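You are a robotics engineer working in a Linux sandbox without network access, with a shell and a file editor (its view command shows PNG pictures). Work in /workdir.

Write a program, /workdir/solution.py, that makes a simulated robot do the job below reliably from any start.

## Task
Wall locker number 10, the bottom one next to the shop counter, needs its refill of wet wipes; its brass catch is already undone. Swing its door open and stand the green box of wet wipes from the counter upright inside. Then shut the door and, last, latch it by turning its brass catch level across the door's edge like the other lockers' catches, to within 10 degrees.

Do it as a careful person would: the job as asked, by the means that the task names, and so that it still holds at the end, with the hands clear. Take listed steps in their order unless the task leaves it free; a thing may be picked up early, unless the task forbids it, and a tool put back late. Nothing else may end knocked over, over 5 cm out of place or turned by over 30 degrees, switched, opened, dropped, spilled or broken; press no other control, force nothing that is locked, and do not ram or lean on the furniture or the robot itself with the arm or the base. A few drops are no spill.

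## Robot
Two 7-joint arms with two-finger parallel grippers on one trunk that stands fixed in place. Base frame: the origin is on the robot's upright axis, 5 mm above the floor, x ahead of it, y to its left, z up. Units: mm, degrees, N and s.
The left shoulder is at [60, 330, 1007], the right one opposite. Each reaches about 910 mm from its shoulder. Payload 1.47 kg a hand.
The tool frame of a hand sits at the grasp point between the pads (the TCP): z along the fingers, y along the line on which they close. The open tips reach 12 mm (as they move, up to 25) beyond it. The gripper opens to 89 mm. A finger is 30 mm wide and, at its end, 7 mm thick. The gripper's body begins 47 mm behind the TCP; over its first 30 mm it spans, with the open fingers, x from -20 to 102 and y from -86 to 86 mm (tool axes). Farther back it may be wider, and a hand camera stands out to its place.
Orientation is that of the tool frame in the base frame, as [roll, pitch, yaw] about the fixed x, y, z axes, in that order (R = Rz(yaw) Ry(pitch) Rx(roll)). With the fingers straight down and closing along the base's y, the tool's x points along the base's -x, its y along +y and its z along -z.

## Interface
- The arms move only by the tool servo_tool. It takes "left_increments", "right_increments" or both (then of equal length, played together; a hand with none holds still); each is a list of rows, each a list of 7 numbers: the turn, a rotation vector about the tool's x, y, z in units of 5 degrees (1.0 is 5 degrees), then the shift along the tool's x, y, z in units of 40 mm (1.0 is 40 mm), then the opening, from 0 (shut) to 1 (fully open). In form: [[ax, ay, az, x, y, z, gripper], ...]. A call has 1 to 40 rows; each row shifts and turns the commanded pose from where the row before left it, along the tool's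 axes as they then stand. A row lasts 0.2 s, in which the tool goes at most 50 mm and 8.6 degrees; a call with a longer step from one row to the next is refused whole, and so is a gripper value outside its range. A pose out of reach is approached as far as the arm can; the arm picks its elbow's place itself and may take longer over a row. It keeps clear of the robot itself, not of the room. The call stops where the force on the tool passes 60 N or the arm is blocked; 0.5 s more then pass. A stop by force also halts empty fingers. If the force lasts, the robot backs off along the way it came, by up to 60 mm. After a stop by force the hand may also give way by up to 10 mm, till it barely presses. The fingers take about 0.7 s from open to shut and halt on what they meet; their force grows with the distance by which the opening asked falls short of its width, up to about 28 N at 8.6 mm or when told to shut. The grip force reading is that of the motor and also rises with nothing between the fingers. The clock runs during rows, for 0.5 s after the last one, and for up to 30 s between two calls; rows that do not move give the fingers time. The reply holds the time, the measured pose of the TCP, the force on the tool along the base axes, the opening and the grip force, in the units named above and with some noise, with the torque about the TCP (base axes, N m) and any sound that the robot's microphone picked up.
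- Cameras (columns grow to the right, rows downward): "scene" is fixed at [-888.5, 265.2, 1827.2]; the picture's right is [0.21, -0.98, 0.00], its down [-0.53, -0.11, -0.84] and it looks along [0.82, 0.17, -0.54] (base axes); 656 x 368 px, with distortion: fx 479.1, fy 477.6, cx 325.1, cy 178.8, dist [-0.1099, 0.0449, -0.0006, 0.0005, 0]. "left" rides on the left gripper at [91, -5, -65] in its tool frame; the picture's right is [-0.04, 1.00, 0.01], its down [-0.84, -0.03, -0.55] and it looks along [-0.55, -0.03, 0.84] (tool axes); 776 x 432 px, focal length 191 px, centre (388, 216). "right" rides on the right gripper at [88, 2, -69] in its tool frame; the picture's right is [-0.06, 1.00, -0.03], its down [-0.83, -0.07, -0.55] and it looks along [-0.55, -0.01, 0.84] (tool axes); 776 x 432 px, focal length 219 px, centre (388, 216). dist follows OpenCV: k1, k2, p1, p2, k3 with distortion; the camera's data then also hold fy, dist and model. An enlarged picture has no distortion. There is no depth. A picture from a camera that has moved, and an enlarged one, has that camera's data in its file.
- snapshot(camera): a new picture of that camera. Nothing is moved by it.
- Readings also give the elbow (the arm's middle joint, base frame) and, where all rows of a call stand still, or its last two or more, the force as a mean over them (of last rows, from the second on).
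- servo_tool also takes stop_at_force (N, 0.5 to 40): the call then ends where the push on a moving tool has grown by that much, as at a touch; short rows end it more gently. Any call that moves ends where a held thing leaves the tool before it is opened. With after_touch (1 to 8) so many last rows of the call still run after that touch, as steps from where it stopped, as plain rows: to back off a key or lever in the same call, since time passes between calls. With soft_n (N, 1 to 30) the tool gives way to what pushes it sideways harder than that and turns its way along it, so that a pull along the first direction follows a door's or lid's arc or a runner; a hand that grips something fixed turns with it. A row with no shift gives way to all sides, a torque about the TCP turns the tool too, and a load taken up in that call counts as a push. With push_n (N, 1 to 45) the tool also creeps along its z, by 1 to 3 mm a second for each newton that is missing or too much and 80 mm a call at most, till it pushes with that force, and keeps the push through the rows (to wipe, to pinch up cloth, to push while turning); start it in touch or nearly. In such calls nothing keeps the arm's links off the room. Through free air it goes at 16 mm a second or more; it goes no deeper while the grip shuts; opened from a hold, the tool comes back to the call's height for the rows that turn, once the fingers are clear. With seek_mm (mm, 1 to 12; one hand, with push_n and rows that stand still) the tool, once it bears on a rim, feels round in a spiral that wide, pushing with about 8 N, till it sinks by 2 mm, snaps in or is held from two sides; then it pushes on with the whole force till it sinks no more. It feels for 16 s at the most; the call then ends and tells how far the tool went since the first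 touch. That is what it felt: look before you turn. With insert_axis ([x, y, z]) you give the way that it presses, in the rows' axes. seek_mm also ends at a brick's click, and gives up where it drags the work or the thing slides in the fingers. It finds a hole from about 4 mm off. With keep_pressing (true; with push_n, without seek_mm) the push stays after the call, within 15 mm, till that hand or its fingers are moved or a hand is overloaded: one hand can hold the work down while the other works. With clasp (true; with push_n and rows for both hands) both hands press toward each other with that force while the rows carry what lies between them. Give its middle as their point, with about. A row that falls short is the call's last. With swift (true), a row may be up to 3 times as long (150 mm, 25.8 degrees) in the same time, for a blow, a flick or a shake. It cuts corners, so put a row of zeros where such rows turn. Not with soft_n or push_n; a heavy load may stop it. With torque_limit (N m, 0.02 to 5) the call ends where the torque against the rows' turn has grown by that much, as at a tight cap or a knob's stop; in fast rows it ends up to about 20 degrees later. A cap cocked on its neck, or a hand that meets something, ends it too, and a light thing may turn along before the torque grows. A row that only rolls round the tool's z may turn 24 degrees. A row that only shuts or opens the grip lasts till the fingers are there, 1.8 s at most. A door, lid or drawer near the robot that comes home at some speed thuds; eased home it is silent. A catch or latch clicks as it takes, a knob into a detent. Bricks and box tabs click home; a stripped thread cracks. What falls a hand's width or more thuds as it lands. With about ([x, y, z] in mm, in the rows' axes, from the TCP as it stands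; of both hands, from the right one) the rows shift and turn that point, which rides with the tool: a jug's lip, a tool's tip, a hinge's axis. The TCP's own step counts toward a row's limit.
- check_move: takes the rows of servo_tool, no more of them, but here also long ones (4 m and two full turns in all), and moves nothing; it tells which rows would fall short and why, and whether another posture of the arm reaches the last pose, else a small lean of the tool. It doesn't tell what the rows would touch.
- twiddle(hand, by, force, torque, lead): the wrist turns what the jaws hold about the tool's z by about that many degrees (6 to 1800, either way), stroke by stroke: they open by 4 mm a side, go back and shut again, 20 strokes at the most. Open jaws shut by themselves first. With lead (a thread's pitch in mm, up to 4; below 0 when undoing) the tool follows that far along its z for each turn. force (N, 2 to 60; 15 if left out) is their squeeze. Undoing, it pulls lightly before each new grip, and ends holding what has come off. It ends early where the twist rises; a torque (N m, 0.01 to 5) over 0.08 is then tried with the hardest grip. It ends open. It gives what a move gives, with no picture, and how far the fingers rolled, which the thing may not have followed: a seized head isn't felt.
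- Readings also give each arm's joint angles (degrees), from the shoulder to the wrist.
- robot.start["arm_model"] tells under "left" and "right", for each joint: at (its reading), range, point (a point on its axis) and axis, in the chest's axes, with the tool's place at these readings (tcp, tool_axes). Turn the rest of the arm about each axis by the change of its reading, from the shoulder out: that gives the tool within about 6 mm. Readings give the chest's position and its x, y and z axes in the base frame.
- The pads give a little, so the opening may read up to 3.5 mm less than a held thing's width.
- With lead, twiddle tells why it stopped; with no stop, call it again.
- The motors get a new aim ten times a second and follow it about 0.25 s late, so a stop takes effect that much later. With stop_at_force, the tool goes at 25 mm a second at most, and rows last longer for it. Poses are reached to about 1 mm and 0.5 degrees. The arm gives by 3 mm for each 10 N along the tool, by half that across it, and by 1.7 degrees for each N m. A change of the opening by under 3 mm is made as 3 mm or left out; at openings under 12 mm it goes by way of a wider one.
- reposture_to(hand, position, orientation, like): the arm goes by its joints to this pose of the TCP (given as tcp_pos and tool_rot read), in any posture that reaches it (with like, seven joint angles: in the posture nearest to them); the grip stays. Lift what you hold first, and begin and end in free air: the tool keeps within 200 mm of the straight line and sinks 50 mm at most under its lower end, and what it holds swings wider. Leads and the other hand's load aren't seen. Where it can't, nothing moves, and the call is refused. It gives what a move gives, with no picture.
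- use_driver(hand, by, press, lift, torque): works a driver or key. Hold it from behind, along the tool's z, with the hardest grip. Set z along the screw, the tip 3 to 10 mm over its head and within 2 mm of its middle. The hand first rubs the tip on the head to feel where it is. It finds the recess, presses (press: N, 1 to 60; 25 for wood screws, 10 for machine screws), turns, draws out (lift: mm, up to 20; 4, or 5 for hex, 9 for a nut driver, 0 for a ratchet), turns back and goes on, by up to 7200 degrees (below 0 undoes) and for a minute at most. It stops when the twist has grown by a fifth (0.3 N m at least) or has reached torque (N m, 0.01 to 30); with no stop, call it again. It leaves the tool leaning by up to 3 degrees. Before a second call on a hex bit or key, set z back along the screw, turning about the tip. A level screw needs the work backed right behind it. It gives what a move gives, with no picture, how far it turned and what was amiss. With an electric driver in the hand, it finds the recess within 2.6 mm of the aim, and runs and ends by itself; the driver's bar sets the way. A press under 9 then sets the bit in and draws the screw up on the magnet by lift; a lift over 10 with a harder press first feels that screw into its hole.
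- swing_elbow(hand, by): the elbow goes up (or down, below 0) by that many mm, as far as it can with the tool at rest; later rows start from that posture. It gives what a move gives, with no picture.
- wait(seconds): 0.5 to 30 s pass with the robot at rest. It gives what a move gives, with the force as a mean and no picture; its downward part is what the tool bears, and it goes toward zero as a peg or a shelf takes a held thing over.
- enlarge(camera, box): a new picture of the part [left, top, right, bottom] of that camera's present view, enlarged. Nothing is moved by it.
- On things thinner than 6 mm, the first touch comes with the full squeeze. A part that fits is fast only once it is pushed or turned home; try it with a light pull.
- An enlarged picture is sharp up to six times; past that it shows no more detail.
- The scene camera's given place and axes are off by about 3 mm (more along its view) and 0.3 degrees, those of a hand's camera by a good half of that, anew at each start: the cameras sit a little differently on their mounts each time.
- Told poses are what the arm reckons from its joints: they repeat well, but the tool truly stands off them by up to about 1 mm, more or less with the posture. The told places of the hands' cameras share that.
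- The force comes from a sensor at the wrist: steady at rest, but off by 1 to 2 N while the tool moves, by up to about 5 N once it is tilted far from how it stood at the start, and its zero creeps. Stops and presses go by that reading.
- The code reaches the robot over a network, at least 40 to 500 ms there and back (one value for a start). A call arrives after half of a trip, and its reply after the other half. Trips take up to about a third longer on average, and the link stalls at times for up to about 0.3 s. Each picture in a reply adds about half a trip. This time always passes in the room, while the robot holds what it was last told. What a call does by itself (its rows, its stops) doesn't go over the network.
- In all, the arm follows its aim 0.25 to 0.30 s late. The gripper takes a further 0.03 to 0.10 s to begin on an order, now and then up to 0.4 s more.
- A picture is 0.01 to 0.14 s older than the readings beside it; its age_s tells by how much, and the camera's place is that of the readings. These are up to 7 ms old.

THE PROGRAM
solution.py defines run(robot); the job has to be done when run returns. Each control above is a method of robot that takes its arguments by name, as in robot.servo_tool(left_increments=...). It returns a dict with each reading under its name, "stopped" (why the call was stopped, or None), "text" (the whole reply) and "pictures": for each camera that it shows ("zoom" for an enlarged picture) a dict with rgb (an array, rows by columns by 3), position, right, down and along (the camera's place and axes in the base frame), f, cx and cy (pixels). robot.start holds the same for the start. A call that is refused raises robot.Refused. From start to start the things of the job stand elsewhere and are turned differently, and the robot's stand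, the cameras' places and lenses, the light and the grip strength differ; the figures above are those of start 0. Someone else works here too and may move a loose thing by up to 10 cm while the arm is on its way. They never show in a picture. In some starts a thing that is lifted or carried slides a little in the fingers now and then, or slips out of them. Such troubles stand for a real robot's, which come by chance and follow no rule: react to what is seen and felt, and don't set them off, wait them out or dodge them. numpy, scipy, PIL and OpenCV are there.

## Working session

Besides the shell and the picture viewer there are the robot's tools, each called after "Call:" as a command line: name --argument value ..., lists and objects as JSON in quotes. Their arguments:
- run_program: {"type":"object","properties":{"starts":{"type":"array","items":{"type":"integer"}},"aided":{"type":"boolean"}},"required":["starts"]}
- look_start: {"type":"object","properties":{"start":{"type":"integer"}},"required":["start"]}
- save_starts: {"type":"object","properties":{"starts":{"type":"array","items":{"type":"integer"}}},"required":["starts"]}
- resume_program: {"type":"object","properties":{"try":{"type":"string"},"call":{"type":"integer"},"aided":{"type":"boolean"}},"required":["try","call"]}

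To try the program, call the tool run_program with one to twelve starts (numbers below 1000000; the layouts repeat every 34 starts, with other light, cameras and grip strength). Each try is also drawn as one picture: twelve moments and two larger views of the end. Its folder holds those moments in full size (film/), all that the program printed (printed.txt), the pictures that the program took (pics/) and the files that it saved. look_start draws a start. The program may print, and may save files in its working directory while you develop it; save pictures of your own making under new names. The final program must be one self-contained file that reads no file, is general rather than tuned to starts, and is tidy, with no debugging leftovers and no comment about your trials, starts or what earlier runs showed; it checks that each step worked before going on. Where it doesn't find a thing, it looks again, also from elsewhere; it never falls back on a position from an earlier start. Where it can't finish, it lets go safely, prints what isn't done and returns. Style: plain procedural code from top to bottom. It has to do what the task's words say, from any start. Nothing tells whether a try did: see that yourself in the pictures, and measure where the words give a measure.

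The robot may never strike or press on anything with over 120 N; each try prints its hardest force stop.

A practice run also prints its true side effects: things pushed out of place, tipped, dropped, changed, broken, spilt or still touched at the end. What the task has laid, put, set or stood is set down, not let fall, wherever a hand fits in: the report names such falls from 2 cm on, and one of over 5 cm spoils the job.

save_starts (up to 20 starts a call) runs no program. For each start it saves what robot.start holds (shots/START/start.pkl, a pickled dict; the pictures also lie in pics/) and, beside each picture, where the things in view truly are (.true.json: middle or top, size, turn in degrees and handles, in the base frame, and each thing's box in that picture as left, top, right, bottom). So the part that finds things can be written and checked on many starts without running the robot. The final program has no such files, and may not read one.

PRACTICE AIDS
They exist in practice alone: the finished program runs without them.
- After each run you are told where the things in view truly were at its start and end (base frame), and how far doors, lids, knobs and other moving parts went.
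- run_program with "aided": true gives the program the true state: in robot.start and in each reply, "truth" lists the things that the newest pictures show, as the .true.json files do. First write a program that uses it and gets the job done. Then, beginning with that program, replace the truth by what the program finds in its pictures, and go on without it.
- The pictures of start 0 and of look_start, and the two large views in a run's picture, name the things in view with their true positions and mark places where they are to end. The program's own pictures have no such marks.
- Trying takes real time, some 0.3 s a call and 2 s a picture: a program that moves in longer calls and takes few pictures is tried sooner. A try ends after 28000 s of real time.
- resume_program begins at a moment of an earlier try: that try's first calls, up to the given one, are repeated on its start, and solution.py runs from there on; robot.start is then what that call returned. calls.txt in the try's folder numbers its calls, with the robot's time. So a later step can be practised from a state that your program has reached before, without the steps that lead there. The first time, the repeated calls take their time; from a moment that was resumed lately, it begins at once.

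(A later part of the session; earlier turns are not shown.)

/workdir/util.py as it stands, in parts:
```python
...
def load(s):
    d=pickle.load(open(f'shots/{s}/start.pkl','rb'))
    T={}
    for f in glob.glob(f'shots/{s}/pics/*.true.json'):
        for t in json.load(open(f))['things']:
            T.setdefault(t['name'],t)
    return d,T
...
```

Call:
run_program --starts '[0,4,5,8,11,42]' --aided true

```text
start 0: the program ran to its end; ended at 100 s after 59 calls; force stops 0; side effects: wet wipes box is still touched; picture: runs/013_start0/film.png
truly, at the start (base frame, mm): locker ten door middle [294.0, 670.0, 1141.0], turned to 0.0 degrees (shut 0.0, open 88.0); wet wipes box middle [-23.0, 852.0, 937.0], turned 70.0 degrees; locker ten catch middle [377.0, 551.0, 1170.0], turned to 90.0 degrees (shut 0.0, open 90.0); locker seven door middle [294.0, 670.0, 1381.0], turned to 0.0 degrees (shut 0.0, open 88.0); locker eight door middle [483.0, 449.0, 1381.0], turned to 0.0 degrees (shut 0.0, open 88.0); locker four door middle [294.0, 670.0, 1621.0], turned to 0.0 degrees (shut 0.0, open 88.0); locker eleven door middle [483.0, 449.0, 1141.0], turned to 0.0 degrees (shut 0.0, open 88.0); coconut cologne bottle middle [599.0, -247.0, 1280.0], turned -137.0 degrees; coconut cologne bottle middle [549.0, -292.0, 1280.0], turned -123.0 degrees; locker eleven catch middle [560.0, 338.0, 1161.0], turned to -0.0 degrees (shut 0.0, open 90.0); strawberry cologne bottle middle [651.0, -202.0, 1280.0], turned -125.0 degrees; locker eight catch middle [560.0, 338.0, 1401.0], turned to -0.0 degrees (shut 0.0, open 90.0); coconut cologne bottle middle [499.0, -337.0, 1280.0], turned -128.0 degrees; locker nine door middle [672.0, 229.0, 1381.0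], turned to 0.0 degrees (shut 0.0, open 88.0); locker twelve door middle [672.0, 229.0, 1141.0], turned to 0.0 degrees (shut 0.0, open 88.0); strawberry cologne bottle middle [703.0, -158.0, 1280.0], turned -126.0 degrees
truly, at the end (base frame, mm): locker ten door middle [294.0, 670.0, 1141.0], turned to 0.0 degrees (shut 0.0, open 88.0); wet wipes box middle [-35.0, 839.0, 936.0], turned 66.0 degrees; card reader middle [-237.0, 764.0, 901.0], turned -16.0 degrees; till one key middle [-112.0, 1052.0, 1036.0], slid to -0.0 (shut 0.0, open 2.0); card reader five key middle [-248.0, 725.0, 906.0], slid to -0.0 (shut 0.0, open 2.0); card reader enter key middle [-241.0, 689.0, 899.0], slid to -0.0 (shut 0.0, open 2.0); till five key middle [-108.0, 1085.0, 1043.0], slid to -0.0 (shut 0.0, open 2.0); card reader cancel key middle [-273.0, 698.0, 899.0], slid to -0.0 (shut 0.0, open 2.0); till cash drawer middle [-109.0, 1088.0, 911.0], slid to -0.0 (shut 0.0, open 300.0); till cash key middle [13.0, 1129.0, 1029.0], slid to -0.0 (shut 0.0, open 2.0); ticket button middle [-364.0, 909.0, 979.0], slid to -0.0 (shut 0.0, open 4.0); till void key middle [-32.0, 1181.0, 1050.0], slid to -0.0 (shut 0.0, open 2.0); sample drawer middle [-96.0, 965.0, 691.0], slid to 0.0 (shut 0.0, open 382.0); coconut cologne bottle middle [549.0, -292.0, 1280.0], turned -123.0 degrees; ticket printer middle [-410.0, 916.0, 925.0], turned 41.0 degrees; locker eleven catch middle [560.0, 338.0, 1161.0], turned to -0.0 degrees (shut 0.0, open 90.0)
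truly, parts that move: locker ten door turns from 0 (shut) to 88 (open) degrees: 0 at the start, 0 to 0 on the way, 0 at the end; locker ten catch turns from 0 (shut) to 90 (open) degrees: 90 at the start, 90 to 90 on the way, 90 at the end; locker seven door turns from 0 (shut) to 88 (open) degrees: 0 at the start, 0 to 0 on the way, 0 at the end; locker eight door turns from 0 (shut) to 88 (open) degrees: 0 at the start, 0 to 0 on the way, 0 at the end; locker four door turns from 0 (shut) to 88 (open) degrees: 0 at the start, 0 to 0 on the way, 0 at the end; locker eleven door turns from 0 (shut) to 88 (open) degrees: 0 at the start, 0 to 0 on the way, 0 at the end; locker eleven catch turns from 0 (shut) to 90 (open) degrees: -0 at the start, -0 to -0 on the way, -0 at the end; locker eight catch turns from 0 (shut) to 90 (open) degrees: -0 at the start, -0 to -0 on the way, -0 at the end
> pick_up_box | < line_up left 714  10 | T [124.  75. 124.] [-35.9   0.3  25.9] [0.14, -0.0, -0.99] | LIFT 3.2 72.3 7.5 W 10.9 tilt 13 dz 14.0 | LIFT 2.2 72.3 6.9 W 7.3 tilt 2 dz 28.0 | LIFT 1.4 71.9 0.1 W 0.3 tilt 0 dz 0.0 | 4 71.3 0.6  | 7 68.3 0.0  | 10 65.3 0.4  | 13 62.7 1.0  | 16 58.7 1.0  | 19 56.4 1.7  | end | Not done

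start 4: the program ran to its end; ended at 106 s after 58 calls; force stops 0; side effects: wet wipes box broken; wet wipes box is still touched; picture: runs/013_start4/film.png
truly, at the start (base frame, mm): locker ten door middle [675.0, -233.0, 1141.0], turned to 0.0 degrees (shut 0.0, open 88.0); wet wipes box middle [806.0, 125.0, 931.0], turned -60.0 degrees; locker ten catch middle [563.0, -325.0, 1169.0], turned to 90.0 degrees (shut 0.0, open 90.0); locker eight door middle [469.0, -437.0, 1381.0], turned to 0.0 degrees (shut 0.0, open 88.0); locker eleven door middle [469.0, -437.0, 1141.0], turned to 0.0 degrees (shut 0.0, open 88.0); locker seven catch middle [569.0, -318.0, 1400.0], turned to -0.0 degrees (shut 0.0, open 90.0); locker eleven catch middle [363.0, -523.0, 1160.0], turned to -0.0 degrees (shut 0.0, open 90.0); locker seven door middle [675.0, -233.0, 1381.0], turned to 0.0 degrees (shut 0.0, open 88.0); locker nine door middle [263.0, -641.0, 1381.0], turned to 0.0 degrees (shut 0.0, open 88.0); locker twelve door middle [263.0, -641.0, 1141.0], turned to 0.0 degrees (shut 0.0, open 88.0)
truly, at the end (base frame, mm): locker ten door middle [675.0, -233.0, 1141.0], turned to 0.0 degrees (shut 0.0, open 88.0); wet wipes box middle [807.0, 124.0, 931.0], turned -60.0 degrees; locker ten catch middle [563.0, -325.0, 1169.0], turned to 90.0 degrees (shut 0.0, open 90.0); card reader middle [738.0, 265.0, 901.0], turned -68.0 degrees; till one key middle [1028.0, 199.0, 1036.0], slid to -0.0 (shut 0.0, open 2.0); till cash drawer middle [1063.0, 198.0, 911.0], slid to 0.0 (shut 0.0, open 300.0); locker eight door middle [469.0, -437.0, 1381.0], turned to 0.0 degrees (shut 0.0, open 88.0); till five key middle [1061.0, 198.0, 1043.0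], slid to -0.0 (shut 0.0, open 2.0); locker eleven door middle [469.0, -437.0, 1141.0], turned to 0.0 degrees (shut 0.0, open 88.0); locker seven catch middle [569.0, -318.0, 1400.0], turned to -0.0 degrees (shut 0.0, open 90.0); ticket button middle [867.0, 440.0, 979.0], slid to -0.0 (shut 0.0, open 4.0); sample drawer middle [942.0, 177.0, 691.0], slid to 0.0 (shut 0.0, open 382.0); locker eleven catch middle [363.0, -523.0, 1160.0], turned to -0.0 degrees (shut 0.0, open 90.0); till cash key middle [1113.0, 80.0, 1028.0], slid to -0.0 (shut 0.0, open 2.0); visit card middle [612.0, 427.0, 876.0], turned -35.0 degrees; ticket printer middle [871.0, 486.0, 924.0], turned -45.0 degrees
truly, parts that move: locker ten door turns from 0 (shut) to 88 (open) degrees: 0 at the start, 0 to 0 on the way, 0 at the end; locker ten catch turns from 0 (shut) to 90 (open) degrees: 90 at the start, 90 to 90 on the way, 90 at the end; locker eight door turns from 0 (shut) to 88 (open) degrees: 0 at the start, 0 to 0 on the way, 0 at the end; locker eleven door turns from 0 (shut) to 88 (open) degrees: 0 at the start, 0 to 0 on the way, 0 at the end; locker seven catch turns from 0 (shut) to 90 (open) degrees: -0 at the start, -0 to -0 on the way, -0 at the end; locker eleven catch turns from 0 (shut) to 90 (open) degrees: -0 at the start, -0 to -0 on the way, -0 at the end; locker seven door turns from 0 (shut) to 88 (open) degrees: 0 at the start, 0 to 0 on the way, 0 at the end; locker nine door turns from 0 (shut) to 88 (open) degrees: 0 at the start, 0 to 0 on the way, 0 at the end
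> pick_up_box | < line_up left 460  17 | T [114.  69. 114.] [-30.3  -0.1  34.6] [0.62, -0.0, -0.79] | LIFT 3.2 66.7 13.8 W 2.3 tilt 0 dz 30.0 | LIFT 2.2 65.1 9.8 W 1.0 tilt 0 dz 31.0 | LIFT 1.4 65.5 4.6 W 2.1 tilt 0 dz 30.0 | 4 64.7 0.1  | 7 63.6 6.6  | 10 62.8 17.3  | 13 60.8 16.7 CRACK | end | Not done

start 5: the program ran to its end; ended at 95 s after 56 calls; force stops 0; side effects: wet wipes box is still touched; picture: runs/013_start5/film.png
truly, at the start (base frame, mm): locker ten door middle [683.0, -234.0, 1153.0], turned to 0.0 degrees (shut 0.0, open 88.0); wet wipes box middle [840.0, 92.0, 945.0], turned -127.0 degrees; locker ten catch middle [568.0, -321.0, 1181.0], turned to 90.0 degrees (shut 0.0, open 90.0); locker eight door middle [470.0, -431.0, 1393.0], turned to 0.0 degrees (shut 0.0, open 88.0); locker eleven door middle [470.0, -431.0, 1153.0], turned to 0.0 degrees (shut 0.0, open 88.0); locker seven catch middle [574.0, -315.0, 1412.0], turned to -0.0 degrees (shut 0.0, open 90.0); locker eleven catch middle [361.0, -512.0, 1172.0], turned to -0.0 degrees (shut 0.0, open 90.0); locker seven door middle [683.0, -234.0, 1393.0], turned to 0.0 degrees (shut 0.0, open 88.0); locker nine door middle [257.0, -627.0, 1393.0], turned to 0.0 degrees (shut 0.0, open 88.0); locker twelve door middle [257.0, -627.0, 1153.0], turned to 0.0 degrees (shut 0.0, open 88.0)
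truly, at the end (base frame, mm): locker ten door middle [683.0, -234.0, 1153.0], turned to 0.0 degrees (shut 0.0, open 88.0); wet wipes box middle [839.0, 82.0, 945.0], turned -132.0 degrees; locker ten catch middle [568.0, -321.0, 1181.0], turned to 90.0 degrees (shut 0.0, open 90.0); card reader enter key middle [787.0, 207.0, 911.0], slid to -0.0 (shut 0.0, open 2.0); card reader cancel key middle [754.0, 210.0, 911.0], slid to -0.0 (shut 0.0, open 2.0); card reader five key middle [773.0, 241.0, 917.0], slid to -0.0 (shut 0.0, open 2.0); till one key middle [1051.0, 185.0, 1047.0], slid to -0.0 (shut 0.0, open 2.0); card reader middle [776.0, 282.0, 913.0], turned -4.0 degrees; till five key middle [1084.0, 183.0, 1055.0], slid to -0.0 (shut 0.0, open 2.0); till cash drawer middle [1087.0, 184.0, 923.0], slid to 0.0 (shut 0.0, open 300.0); till cash key middle [1132.0, 64.0, 1040.0], slid to -0.0 (shut 0.0, open 2.0); sample drawer middle [965.0, 167.0, 702.0], slid to 0.0 (shut 0.0, open 382.0); till void key middle [1183.0, 111.0, 1062.0], slid to -0.0 (shut 0.0, open 2.0); visit card middle [648.0, 368.0, 887.0], turned -5.0 degrees; ticket button middle [898.0, 432.0, 991.0], slid to -0.0 (shut 0.0, open 4.0); ticket printer middle [904.0, 479.0, 936.0], turned -47.0 degrees
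truly, parts that move: locker ten door turns from 0 (shut) to 88 (open) degrees: 0 at the start, 0 to 0 on the way, 0 at the end; locker ten catch turns from 0 (shut) to 90 (open) degrees: 90 at the start, 90 to 90 on the way, 90 at the end; locker eight door turns from 0 (shut) to 88 (open) degrees: 0 at the start, 0 to 0 on the way, 0 at the end; locker eleven door turns from 0 (shut) to 88 (open) degrees: 0 at the start, 0 to 0 on the way, 0 at the end; locker seven catch turns from 0 (shut) to 90 (open) degrees: -0 at the start, -0 to -0 on the way, -0 at the end; locker eleven catch turns from 0 (shut) to 90 (open) degrees: -0 at the start, -0 to -0 on the way, -0 at the end; locker seven door turns from 0 (shut) to 88 (open) degrees: 0 at the start, 0 to 0 on the way, 0 at the end; locker nine door turns from 0 (shut) to 88 (open) degrees: 0 at the start, 0 to 0 on the way, 0 at the end
> pick_up_box | < line_up right 261  23 | T [118.  75. 118.] [34.7  1.5 24. ] [-0.87, 0.09, -0.49] | LIFT 3.2 74.8 2.2 W 1.7 tilt 9 dz 10.0 | LIFT 2.2 74.5 2.2 W 3.0 tilt 8 dz 9.0 | LIFT 1.4 74.5 0.1 W 0.0 tilt 0 dz 0.0 | 4 74.0 7.9  | 7 73.7 14.9  | 10 72.1 16.8  | 13 70.5 23.9  | 16 70.5 23.6  | 19 70.5 23.9  | end | Not done

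start 8: the program ran to its end; ended at 128 s after 83 calls; force stops 0; side effects: wet wipes box broken; wet wipes box is still touched; picture: runs/013_start8/film.png
truly, at the start (base frame, mm): locker ten door middle [390.0, -639.0, 1153.0], turned to 0.0 degrees (shut 0.0, open 88.0); wet wipes box middle [738.0, -500.0, 946.0], turned -95.0 degrees; locker ten catch middle [246.0, -631.0, 1182.0], turned to 90.0 degrees (shut 0.0, open 90.0); locker seven catch middle [255.0, -630.0, 1413.0], turned to -0.0 degrees (shut 0.0, open 90.0); locker seven door middle [390.0, -639.0, 1393.0], turned to 0.0 degrees (shut 0.0, open 88.0); locker eight door middle [101.0, -650.0, 1393.0], turned to 0.0 degrees (shut 0.0, open 88.0); locker eleven door middle [101.0, -650.0, 1153.0], turned to 0.0 degrees (shut 0.0, open 88.0)
truly, at the end (base frame, mm): locker ten door middle [390.0, -639.0, 1153.0], turned to 0.0 degrees (shut 0.0, open 88.0); wet wipes box middle [707.0, -552.0, 948.0], turned -91.0 degrees; locker ten catch middle [246.0, -631.0, 1182.0], turned to 90.0 degrees (shut 0.0, open 90.0); card reader enter key middle [708.0, -363.0, 911.0], slid to -0.0 (shut 0.0, open 2.0); card reader five key middle [733.0, -336.0, 917.0], slid to -0.0 (shut 0.0, open 2.0); card reader cancel key middle [696.0, -332.0, 911.0], slid to -0.0 (shut 0.0, open 2.0); card reader middle [771.0, -322.0, 913.0], turned -69.0 degrees; till cash drawer middle [968.0, -583.0, 923.0], slid to 0.0 (shut 0.0, open 300.0); till cash key middle [925.0, -704.0, 1040.0], slid to -0.0 (shut 0.0, open 2.0); sample drawer middle [864.0, -517.0, 703.0], slid to 0.0 (shut 0.0, open 382.0); till void key middle [994.0, -701.0, 1062.0], slid to -0.0 (shut 0.0, open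 2.0); ticket button middle [986.0, -272.0, 991.0], slid to -0.0 (shut 0.0, open 4.0); visit card middle [762.0, -161.0, 888.0], turned -67.0 degrees; ticket printer middle [1021.0, -241.0, 937.0], turned -88.0 degrees; printer cover middle [1052.0, -240.0, 993.0], turned to -0.0 degrees (shut 0.0, open 90.0)
truly, parts that move: locker ten door turns from 0 (shut) to 88 (open) degrees: 0 at the start, 0 to 0 on the way, 0 at the end; locker ten catch turns from 0 (shut) to 90 (open) degrees: 90 at the start, 90 to 90 on the way, 90 at the end; locker seven catch turns from 0 (shut) to 90 (open) degrees: -0 at the start, -0 to -0 on the way, -0 at the end; locker seven door turns from 0 (shut) to 88 (open) degrees: 0 at the start, 0 to 0 on the way, 0 at the end; locker eight door turns from 0 (shut) to 88 (open) degrees: 0 at the start, 0 to 0 on the way, 0 at the end; locker eleven door turns from 0 (shut) to 88 (open) degrees: 0 at the start, 0 to 0 on the way, 0 at the end; card reader cancel key slides from 0 (shut) to 2 (open) mm: -0 at the start, -0 to -0 on the way, -0 at the end; card reader enter key slides from 0 (shut) to 2 (open) mm: -0 at the start, -0 to -0 on the way, -0 at the end
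> pick_up_box | < line_up right 328  45 | < approach_box FALSE | < line_up right 268  19 | T [119.  67. 119.] [-35.    1.   25.2] [0.86, 0.13, -0.49] | LIFT 3.2 65.5 5.3 W 4.8 tilt 4 dz 29.0 | LIFT 2.2 66.7 1.3 W 1.3 tilt 7 dz 8.0 | LIFT 1.4 65.9 4.1 W 3.0 tilt 3 dz 30.0 | 4 65.9 7.3  | 7 63.6 10.4  | 10 61.2 12.0 CRACK | end | Not done

start 11: the program ran to its end; ended at 108 s after 66 calls; force stops 0; side effects: wet wipes box is still touched; picture: runs/013_start11/film.png
truly, at the start (base frame, mm): locker ten door middle [668.0, -243.0, 1147.0], turned to 0.0 degrees (shut 0.0, open 88.0); wet wipes box middle [801.0, 73.0, 940.0], turned 173.0 degrees; locker ten catch middle [554.0, -334.0, 1176.0], turned to 90.0 degrees (shut 0.0, open 90.0); locker eight door middle [459.0, -445.0, 1387.0], turned to 0.0 degrees (shut 0.0, open 88.0); locker eleven door middle [459.0, -445.0, 1147.0], turned to 0.0 degrees (shut 0.0, open 88.0); locker eleven catch middle [352.0, -529.0, 1167.0], turned to -0.0 degrees (shut 0.0, open 90.0); locker eight catch middle [352.0, -529.0, 1407.0], turned to -0.0 degrees (shut 0.0, open 90.0); locker seven catch middle [561.0, -327.0, 1407.0], turned to -0.0 degrees (shut 0.0, open 90.0); locker seven door middle [668.0, -243.0, 1387.0], turned to 0.0 degrees (shut 0.0, open 88.0); locker nine door middle [251.0, -647.0, 1387.0], turned to 0.0 degrees (shut 0.0, open 88.0); locker twelve door middle [251.0, -647.0, 1147.0], turned to 0.0 degrees (shut 0.0, open 88.0); locker five door middle [459.0, -445.0, 1627.0], turned to 0.0 degrees (shut 0.0, open 88.0)
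truly, at the end (base frame, mm): locker ten door middle [668.0, -243.0, 1147.0], turned to 0.0 degrees (shut 0.0, open 88.0); wet wipes box middle [803.0, 123.0, 940.0], turned 170.0 degrees; locker ten catch middle [554.0, -334.0, 1176.0], turned to 90.0 degrees (shut 0.0, open 90.0); card reader middle [743.0, 326.0, 907.0], turned -101.0 degrees; card reader five key middle [703.0, 334.0, 912.0], slid to -0.0 (shut 0.0, open 2.0); card reader enter key middle [668.0, 324.0, 905.0], slid to -0.0 (shut 0.0, open 2.0); card reader cancel key middle [674.0, 357.0, 905.0], slid to -0.0 (shut 0.0, open 2.0); locker eight door middle [459.0, -445.0, 1387.0], turned to 0.0 degrees (shut 0.0, open 88.0); locker eleven door middle [459.0, -445.0, 1147.0], turned to 0.0 degrees (shut 0.0, open 88.0); locker eleven catch middle [352.0, -529.0, 1167.0], turned to -0.0 degrees (shut 0.0, open 90.0); locker eight catch middle [352.0, -529.0, 1407.0], turned to -0.0 degrees (shut 0.0, open 90.0); till cash drawer middle [1061.0, 184.0, 917.0], slid to 0.0 (shut 0.0, open 300.0); locker seven catch middle [561.0, -327.0, 1407.0], turned to -0.0 degrees (shut 0.0, open 90.0); sample drawer middle [939.0, 164.0, 697.0], slid to 0.0 (shut 0.0, open 382.0); visit card middle [578.0, 389.0, 882.0], turned -43.0 degrees; till cash key middle [1109.0, 65.0, 1035.0], slid to -0.0 (shut 0.0, open 2.0)
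truly, parts that move: locker ten door turns from 0 (shut) to 88 (open) degrees: 0 at the start, 0 to 0 on the way, 0 at the end; locker ten catch turns from 0 (shut) to 90 (open) degrees: 90 at the start, 90 to 90 on the way, 90 at the end; locker eight door turns from 0 (shut) to 88 (open) degrees: 0 at the start, 0 to 0 on the way, 0 at the end; locker eleven door turns from 0 (shut) to 88 (open) degrees: 0 at the start, 0 to 0 on the way, 0 at the end; locker eleven catch turns from 0 (shut) to 90 (open) degrees: -0 at the start, -0 to -0 on the way, -0 at the end; locker eight catch turns from 0 (shut) to 90 (open) degrees: -0 at the start, -0 to -0 on the way, -0 at the end; locker seven catch turns from 0 (shut) to 90 (open) degrees: -0 at the start, -0 to -0 on the way, -0 at the end; locker seven door turns from 0 (shut) to 88 (open) degrees: 0 at the start, 0 to 0 on the way, 0 at the end
> pick_up_box | < line_up left 463  9 | < approach_box FALSE | < line_up left 461  11 | T [119.  71. 119.] [32.7  0.4 37.1] [-0.62, -0.0, -0.79] | LIFT 3.2 69.1 11.6 W 1.5 tilt 0 dz 30.0 | LIFT 2.2 69.6 6.4 W 2.1 tilt 0 dz 30.0 | LIFT 1.4 70.1 3.2 W 1.7 tilt 0 dz 30.0 | 4 69.6 10.3  | 7 69.1 17.7  | 10 65.5 24.0  | 13 64.8 25.3  | 16 64.8 25.0  | 19 64.8 25.3  | end | Not done

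start 42: the program ran to its end; ended at 94 s after 58 calls; force stops 0; side effects: wet wipes box is still touched; picture: runs/013_start42/film.png
truly, at the start (base frame, mm): locker ten door middle [390.0, -639.0, 1153.0], turned to 0.0 degrees (shut 0.0, open 88.0); wet wipes box middle [738.0, -500.0, 946.0], turned -95.0 degrees; locker ten catch middle [246.0, -631.0, 1182.0], turned to 90.0 degrees (shut 0.0, open 90.0); locker seven catch middle [255.0, -630.0, 1413.0], turned to -0.0 degrees (shut 0.0, open 90.0); locker eight door middle [101.0, -650.0, 1393.0], turned to 0.0 degrees (shut 0.0, open 88.0); locker eleven door middle [101.0, -650.0, 1153.0], turned to 0.0 degrees (shut 0.0, open 88.0); locker seven door middle [390.0, -639.0, 1393.0], turned to 0.0 degrees (shut 0.0, open 88.0); locker eleven catch middle [-35.0, -641.0, 1173.0], turned to -0.0 degrees (shut 0.0, open 90.0); locker eight catch middle [-35.0, -641.0, 1413.0], turned to -0.0 degrees (shut 0.0, open 90.0)
truly, at the end (base frame, mm): locker ten door middle [390.0, -639.0, 1153.0], turned to 0.0 degrees (shut 0.0, open 88.0); wet wipes box middle [748.0, -499.0, 946.0], turned -81.0 degrees; locker ten catch middle [246.0, -631.0, 1182.0], turned to 90.0 degrees (shut 0.0, open 90.0); card reader enter key middle [708.0, -363.0, 911.0], slid to -0.0 (shut 0.0, open 2.0); card reader five key middle [733.0, -336.0, 917.0], slid to -0.0 (shut 0.0, open 2.0); card reader cancel key middle [696.0, -332.0, 911.0], slid to -0.0 (shut 0.0, open 2.0); card reader middle [771.0, -321.0, 913.0], turned -69.0 degrees; till one key middle [942.0, -559.0, 1048.0], slid to -0.0 (shut 0.0, open 2.0); till five key middle [966.0, -582.0, 1055.0], slid to -0.0 (shut 0.0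, open 2.0); till cash drawer middle [968.0, -583.0, 923.0], slid to -0.0 (shut 0.0, open 300.0); till cash key middle [925.0, -704.0, 1040.0], slid to -0.0 (shut 0.0, open 2.0); ticket button middle [986.0, -272.0, 991.0], slid to -0.0 (shut 0.0, open 4.0); sample drawer middle [864.0, -517.0, 703.0], slid to 0.0 (shut 0.0, open 382.0); visit card middle [762.0, -161.0, 888.0], turned -67.0 degrees; till void key middle [994.0, -701.0, 1062.0], slid to -0.0 (shut 0.0, open 2.0); ticket printer middle [1021.0, -241.0, 937.0], turned -88.0 degrees
truly, parts that move: locker ten door turns from 0 (shut) to 88 (open) degrees: 0 at the start, 0 to 0 on the way, 0 at the end; locker ten catch turns from 0 (shut) to 90 (open) degrees: 90 at the start, 90 to 90 on the way, 90 at the end; locker seven catch turns from 0 (shut) to 90 (open) degrees: -0 at the start, -0 to -0 on the way, -0 at the end; locker eight door turns from 0 (shut) to 88 (open) degrees: 0 at the start, 0 to 0 on the way, 0 at the end; locker eleven door turns from 0 (shut) to 88 (open) degrees: 0 at the start, 0 to 0 on the way, 0 at the end; locker seven door turns from 0 (shut) to 88 (open) degrees: 0 at the start, 0 to 0 on the way, 0 at the end; locker eleven catch turns from 0 (shut) to 90 (open) degrees: -0 at the start, -0 to -0 on the way, -0 at the end; locker eight catch turns from 0 (shut) to 90 (open) degrees: -0 at the start, -0 to -0 on the way, -0 at the end
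> pick_up_box | < line_up right 328  42 | T [119.  67. 119.] [-26.6   2.2  37.9] [0.83, 0.26, -0.49] | LIFT 3.2 67.9 10.2 W 4.5 tilt 6 dz 30.0 | LIFT 2.2 68.8 0.1 W 1.0 tilt 0 dz 0.0 | LIFT 1.4 68.8 3.5 W 1.5 tilt 11 dz 28.0 | 4 67.9 17.1  | 7 67.9 24.7  | 10 67.9 24.7  | 13 67.9 24.7  | 16 67.9 24.0  | 19 67.9 25.0  | end | Not done
```

```bash
cd /workdir && for s in 0 4 5 8 11 42; do echo == $s; grep -E '#SQ' runs/013_start$s/log.txt | cut -c1-330; done; grep -A14 '^T ' runs/013_start0/log.txt | cut -c1-200 | sed 's/q\[[^]]*\]//'; grep -A10 '^T ' runs/013_start5/log.txt | cut -c1-200| sed 's/q\[[^]]*\]//'
```

```text
== 0
  #SQ 85.6:86.1/0.2 82.9:82.8/0.0 79.6:79.9/0.0 76.7:76.9/0.3 73.7:73.9/3.4 70.7:72.9/8.3 69.7:72.9/9.3
  #SQ 73.4:73.9/2.7 71.7:73.3/3.5 71.1:72.9/6.8
  #SQ 76.1:76.6/0.0 75.2:75.6/0.0 74.2:74.9/0.1 73.5:73.9/1.4 72.5:73.3/3.6 71.9:73.6/3.3
== 4
  #SQ 85.7:86.2/0.0 83.0:82.7/0.0 79.5:78.8/0.0 75.6:76.0/0.0 72.8:72.9/0.1 69.7:69.8/0.0 66.6:67.9/5.4 64.7:67.1/10.0 63.9:67.1/14.7
  #SQ 67.2:66.7/0.2 64.5:65.5/6.0 63.3:65.1/8.8 62.9:65.1/9.7
  #SQ 67.2:66.7/0.1 65.3:65.9/0.7 64.5:65.5/3.6 64.1:65.5/5.3
== 5
  #SQ 85.6:86.1/0.0 82.9:82.9/0.1 79.7:79.9/0.4 76.7:77.5/3.2 74.3:77.2/7.3
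  #SQ 78.5:78.8/0.0 76.6:76.7/0.4 74.5:75.9/2.7 73.7:75.6/4.7
  #SQ 78.5:78.0/0.1 76.6:76.7/0.0 75.3:75.6/1.0 74.2:75.3/2.1
== 8
  #SQ 85.7:86.2/0.0 83.0:82.7/0.1 79.5:78.8/0.1 75.6:76.0/0.1 72.8:72.9/0.1 69.7:71.4/3.7 68.2:70.6/5.5 67.4:69.8/5.9 66.6:69.0/6.6 65.8:68.6/9.5 65.4:67.9/7.4 64.7:67.5/7.0 64.3:67.1/6.8 63.9:66.7/7.3
  #SQ 67.2:68.2/3.7 66.0:68.2/5.5
  #SQ 70.8:71.4/0.6 70.0:70.6/0.2 69.2:69.4/0.4 68.0:67.9/0.5 66.5:66.7/2.1 65.3:66.3/3.8 64.9:66.3/3.2
== 11
  #SQ 85.6:85.9/0.0 82.7:82.8/0.1 79.6:79.9/0.0 76.7:76.8/0.1 73.6:73.9/0.1 70.7:70.8/0.0 67.6:69.6/8.5 66.4:69.6/11.7
  #SQ 69.8:70.3/0.8 68.1:70.1/6.8
  #SQ 72.3:72.7/0.1 71.3:71.5/0.0 70.1:70.3/2.2 68.9:70.1/3.5
== 42
  #SQ 85.5:85.9/0.0 82.7:82.8/0.0 79.6:80.0/0.1 76.8:75.6/2.9 72.4:71.9/3.2 68.7:68.5/0.1 65.3:68.5/11.6
  #SQ 69.4:71.6/5.9
  #SQ 73.9:74.1/0.0 72.7:73.2/0.1 71.8:71.9/0.1 70.5:70.1/0.2 68.7:69.1/0.1 67.7:69.1/3.2
T [124.  75. 124.] [-35.9   0.3  25.9] [0.14, -0.0, -0.99]
  #8 servo l t15 n2 p[-147.7  194.8  -67.1]  F[-0.1  0.2  0.1] T[-3  0  0] w86.1/0.2 door=0.0 catch=90.0
  #9 servo l t16 n2 p[-147.8  194.9  -68.2]  F[-0.   0.1  0.1] T[-2  1  0] w88.8/0.0 door=0.0 catch=90.0
  #10 servo l t18 n2 p[-147.7  194.8  -67.2]  F[0.  0.  0.1] T[0 1 0] w82.8/0.0 door=0.0 catch=90.0
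  #11 servo l t19 n2 p[-147.7  194.8  -67.2]  F[-0.1 -0.1  0. ] T[ 0  0 -1] w79.9/0.0 door=0.0 catch=90.0
  #12 servo l t20 n2 p[-147.7  194.8  -67.2]  F[0. 0. 0.] T[0 1 0] w82.8/0.0 door=0.0 catch=90.0
  #13 servo l t21 n2 p[-147.7  194.8  -67.1]  F[-0.1 -0.1  0.2] T[0 0 0] w76.9/0.3 door=0.0 catch=90.0
  #14 servo l t22 n2 p[-147.8  195.2  -65.7]  F[-0.8 -1.1  3.5] T[-8 -1 -3] w73.9/3.4 door=0.0 catch=90.0
  #15 servo l t24 n2 p[-147.6  195.8  -65.1]  F[-0.5  0.3  5. ] T[-46  -8 -11] w72.9/8.3 door=0.0 catch=90.0
  #16 servo l t25 n2 p[-147.6  195.7  -65.1]  F[-0.5  0.   4.1] T[13 -7 -5] w72.9/7.7 door=0.0 catch=90.0
  #17 servo l t26 n2 p[-147.7  195.6  -65.1]  F[-1.1 -1.1  6. ] T[-32  -4 -13] w72.9/9.3 door=0.0 catch=90.0
  #SQ 85.6:86.1/0.2 82.9:82.8/0.0 79.6:79.9/0.0 76.7:76.9/0.3 73.7:73.9/3.4 70.7:72.9/8.3 69.7:72.9/9.3
  #19 servo l t28 n3 p[-147.7  195.5  -37.2]  F[-0.3 -0.2 -7.1] T[-9 16  1] w72.9/8.2 door=0.0 catch=90.0
  #21 snapshot {'camera': 'left'}
LIFT 3.2 72.3 7.5 W 10.9 tilt 13 dz 14.0
T [118.  75. 118.] [34.7  1.5 24. ] [-0.87, 0.09, -0.49]
  #10 servo r t16 n2 p[-120.2  169.3  -73.6]  F[-0.   0.3 -0.4] T[3 2 0] w86.1/0.0 door=0.0 catch=90.0
  #11 servo r t17 n2 p[-120.1  169.3  -73.7]  F[ 0.1  0.1 -0.4] T[5 2 3] w88.8/0.0 door=0.0 catch=90.0
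  #12 servo r t18 n2 p[-120.1  169.3  -73.7]  F[-0.1  0.4 -0.4] T[ 3  0 -1] w82.9/0.1 door=0.0 catch=90.0
  #13 servo r t19 n2 p[-120.5  169.3  -73.6]  F[-0.6  0.3 -0.2] T[4 4 2] w79.9/0.4 door=0.0 catch=90.0
  #14 servo r t21 n2 p[-120.1  169.1  -73.4]  F[ 0.4 -0.2 -1. ] T[ 4 16  9] w77.5/3.2 door=0.0 catch=90.0 stopped in row 2 (right hand): the held thing left the tool; the
  #15 servo r t22 n2 p[-120.   169.2  -73.2]  F[ 0.3  0.2 -0.3] T[4 4 5] w80.5/0.0 door=0.0 catch=90.0
  #16 servo r t24 n2 p[-120.5  169.   -73.4]  F[ 0.1  0.3 -0.6] T[ 3 15 10] w77.2/7.3 door=0.0 catch=90.0
  #SQ 85.6:86.1/0.0 82.9:82.9/0.1 79.7:79.9/0.4 76.7:77.5/3.2 74.3:77.2/7.3
  #18 servo r t27 n3 p[-119.2  168.8  -43.8]  F[ 0.  -0.7 -1.7] T[ 0 16  5] w74.8/2.2 door=0.0 catch=90.0 stopped in row 3 (right hand): the held thing left the tool; the
  #20 snapshot {'camera': 'right'}
```

```bash
cd /workdir && python - <<'EOF'
import pickle
d=pickle.load(open('runs/013_start0/c021.pkl','rb'))
for t in d['truth']:
    if 'wipes' in t['name']:print(t)
print(d['text'][:1500])
EOF
grep -A8 'close_on_box' runs/011_start4/log.txt | cut -c1-200 | sed 's/q\[[^]]*\]//' | head -12;grep -A6 'close_on_box' runs/011_start3/log.txt | cut -c1-200 | sed 's/q\[[^]]*\]//' | head -8; ls runs/013_start0/pics | head -20
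```

```text
{'name': 'wet wipes box', 'centre': [-26.0, 846.0, 951.0], 'size': [124.0, 75.0, 124.0], 'yaw': 70.0, 'tilt': 13, 'foot_top_z': [876.0, 1026.0]}
taken
> close_on_box left
  #14 servo l t24 n2 p[-112.3  227.3  -60.5]  F[ 1.  -0.6  0.9] T[25 -8  2] w81.9/27.2 door=0.0 catch=90.0
  #15 servo l t27 n8 p[-121.   231.7   23.9]  F[ 0.2 -0.5 -2.5] T[ 8 -5  4] w81.9/26.3 door=0.0 catch=90.0
> hand_over
  #16 servo r t29 n2 p[-250.1 -376.1  240.5]  F[-0.4  0.4  0.2] T[-6 -6  0] w88.9/0.1 door=0.0 catch=90.0
> travel right
  #17 repos r t31 dev 0 p[-173.5 -449.5  263.8]  F[-0.1  0.2  0. ] T[-4 -1 -1] w88.9/0.0 door=0.0 catch=90.0
  #18 repos r t32 dev 1 p[-132.5 -532.6  281.5]  F[-0.1  0.4 -0.2] T[-6 -1  0] w88.9/0.0 door=0.0 catch=90.0
  #19 repos r t34 dev 2 p[-118.8 -616.4  294.8]  F[-0.1  0.4  0.1] T[-5 -1  0] w88.9/0.1 door=0.0 catch=90.0
--
> close_on_box right
  #35 servo r t61 n2 p[-349.5 -207.4  188.2]  F[ 5.   0.7 -0.5] T[  0 -13  16] w57.3/21.6 door=0.0 catch=90.0 heard: crack
> close_on_box left
  #11 servo l t21 n2 p[-113.1  167.8  -62.1]  F[-1.3  0.  -0.2] T[ -9 -14  -1] w69.2/23.4 door=0.0 catch=90.0
  #12 servo l t24 n8 p[-115.2  168.5   27.4]  F[-0.1 -0.2 -4.9] T[3 8 1] w69.2/23.3 door=0.0 catch=90.0
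> hand_over
  #13 servo r t26 n2 p[-336.4 -420.5  239.9]  F[-0.1 -0.1 -0.1] T[ 1 -2  1] w88.9/0.0 door=0.0 catch=90.0
> travel right
  #14 repos r t27 dev 0 p[-317.3 -656.9  272.3]  F[-0.  -0.2 -0.2] T[3 0 1] w88.9/0.1 door=0.0 catch=90.0
--
000_left.json
000_left.png
000_right.json
000_right.png
000_scene.json
000_scene.png
001_scene.json
001_scene.png
004_left.json
004_left.png
007_left.json
007_left.png
026_left.json
026_left.png
041_left.json
041_left.png
063_left.json
063_left.png
```

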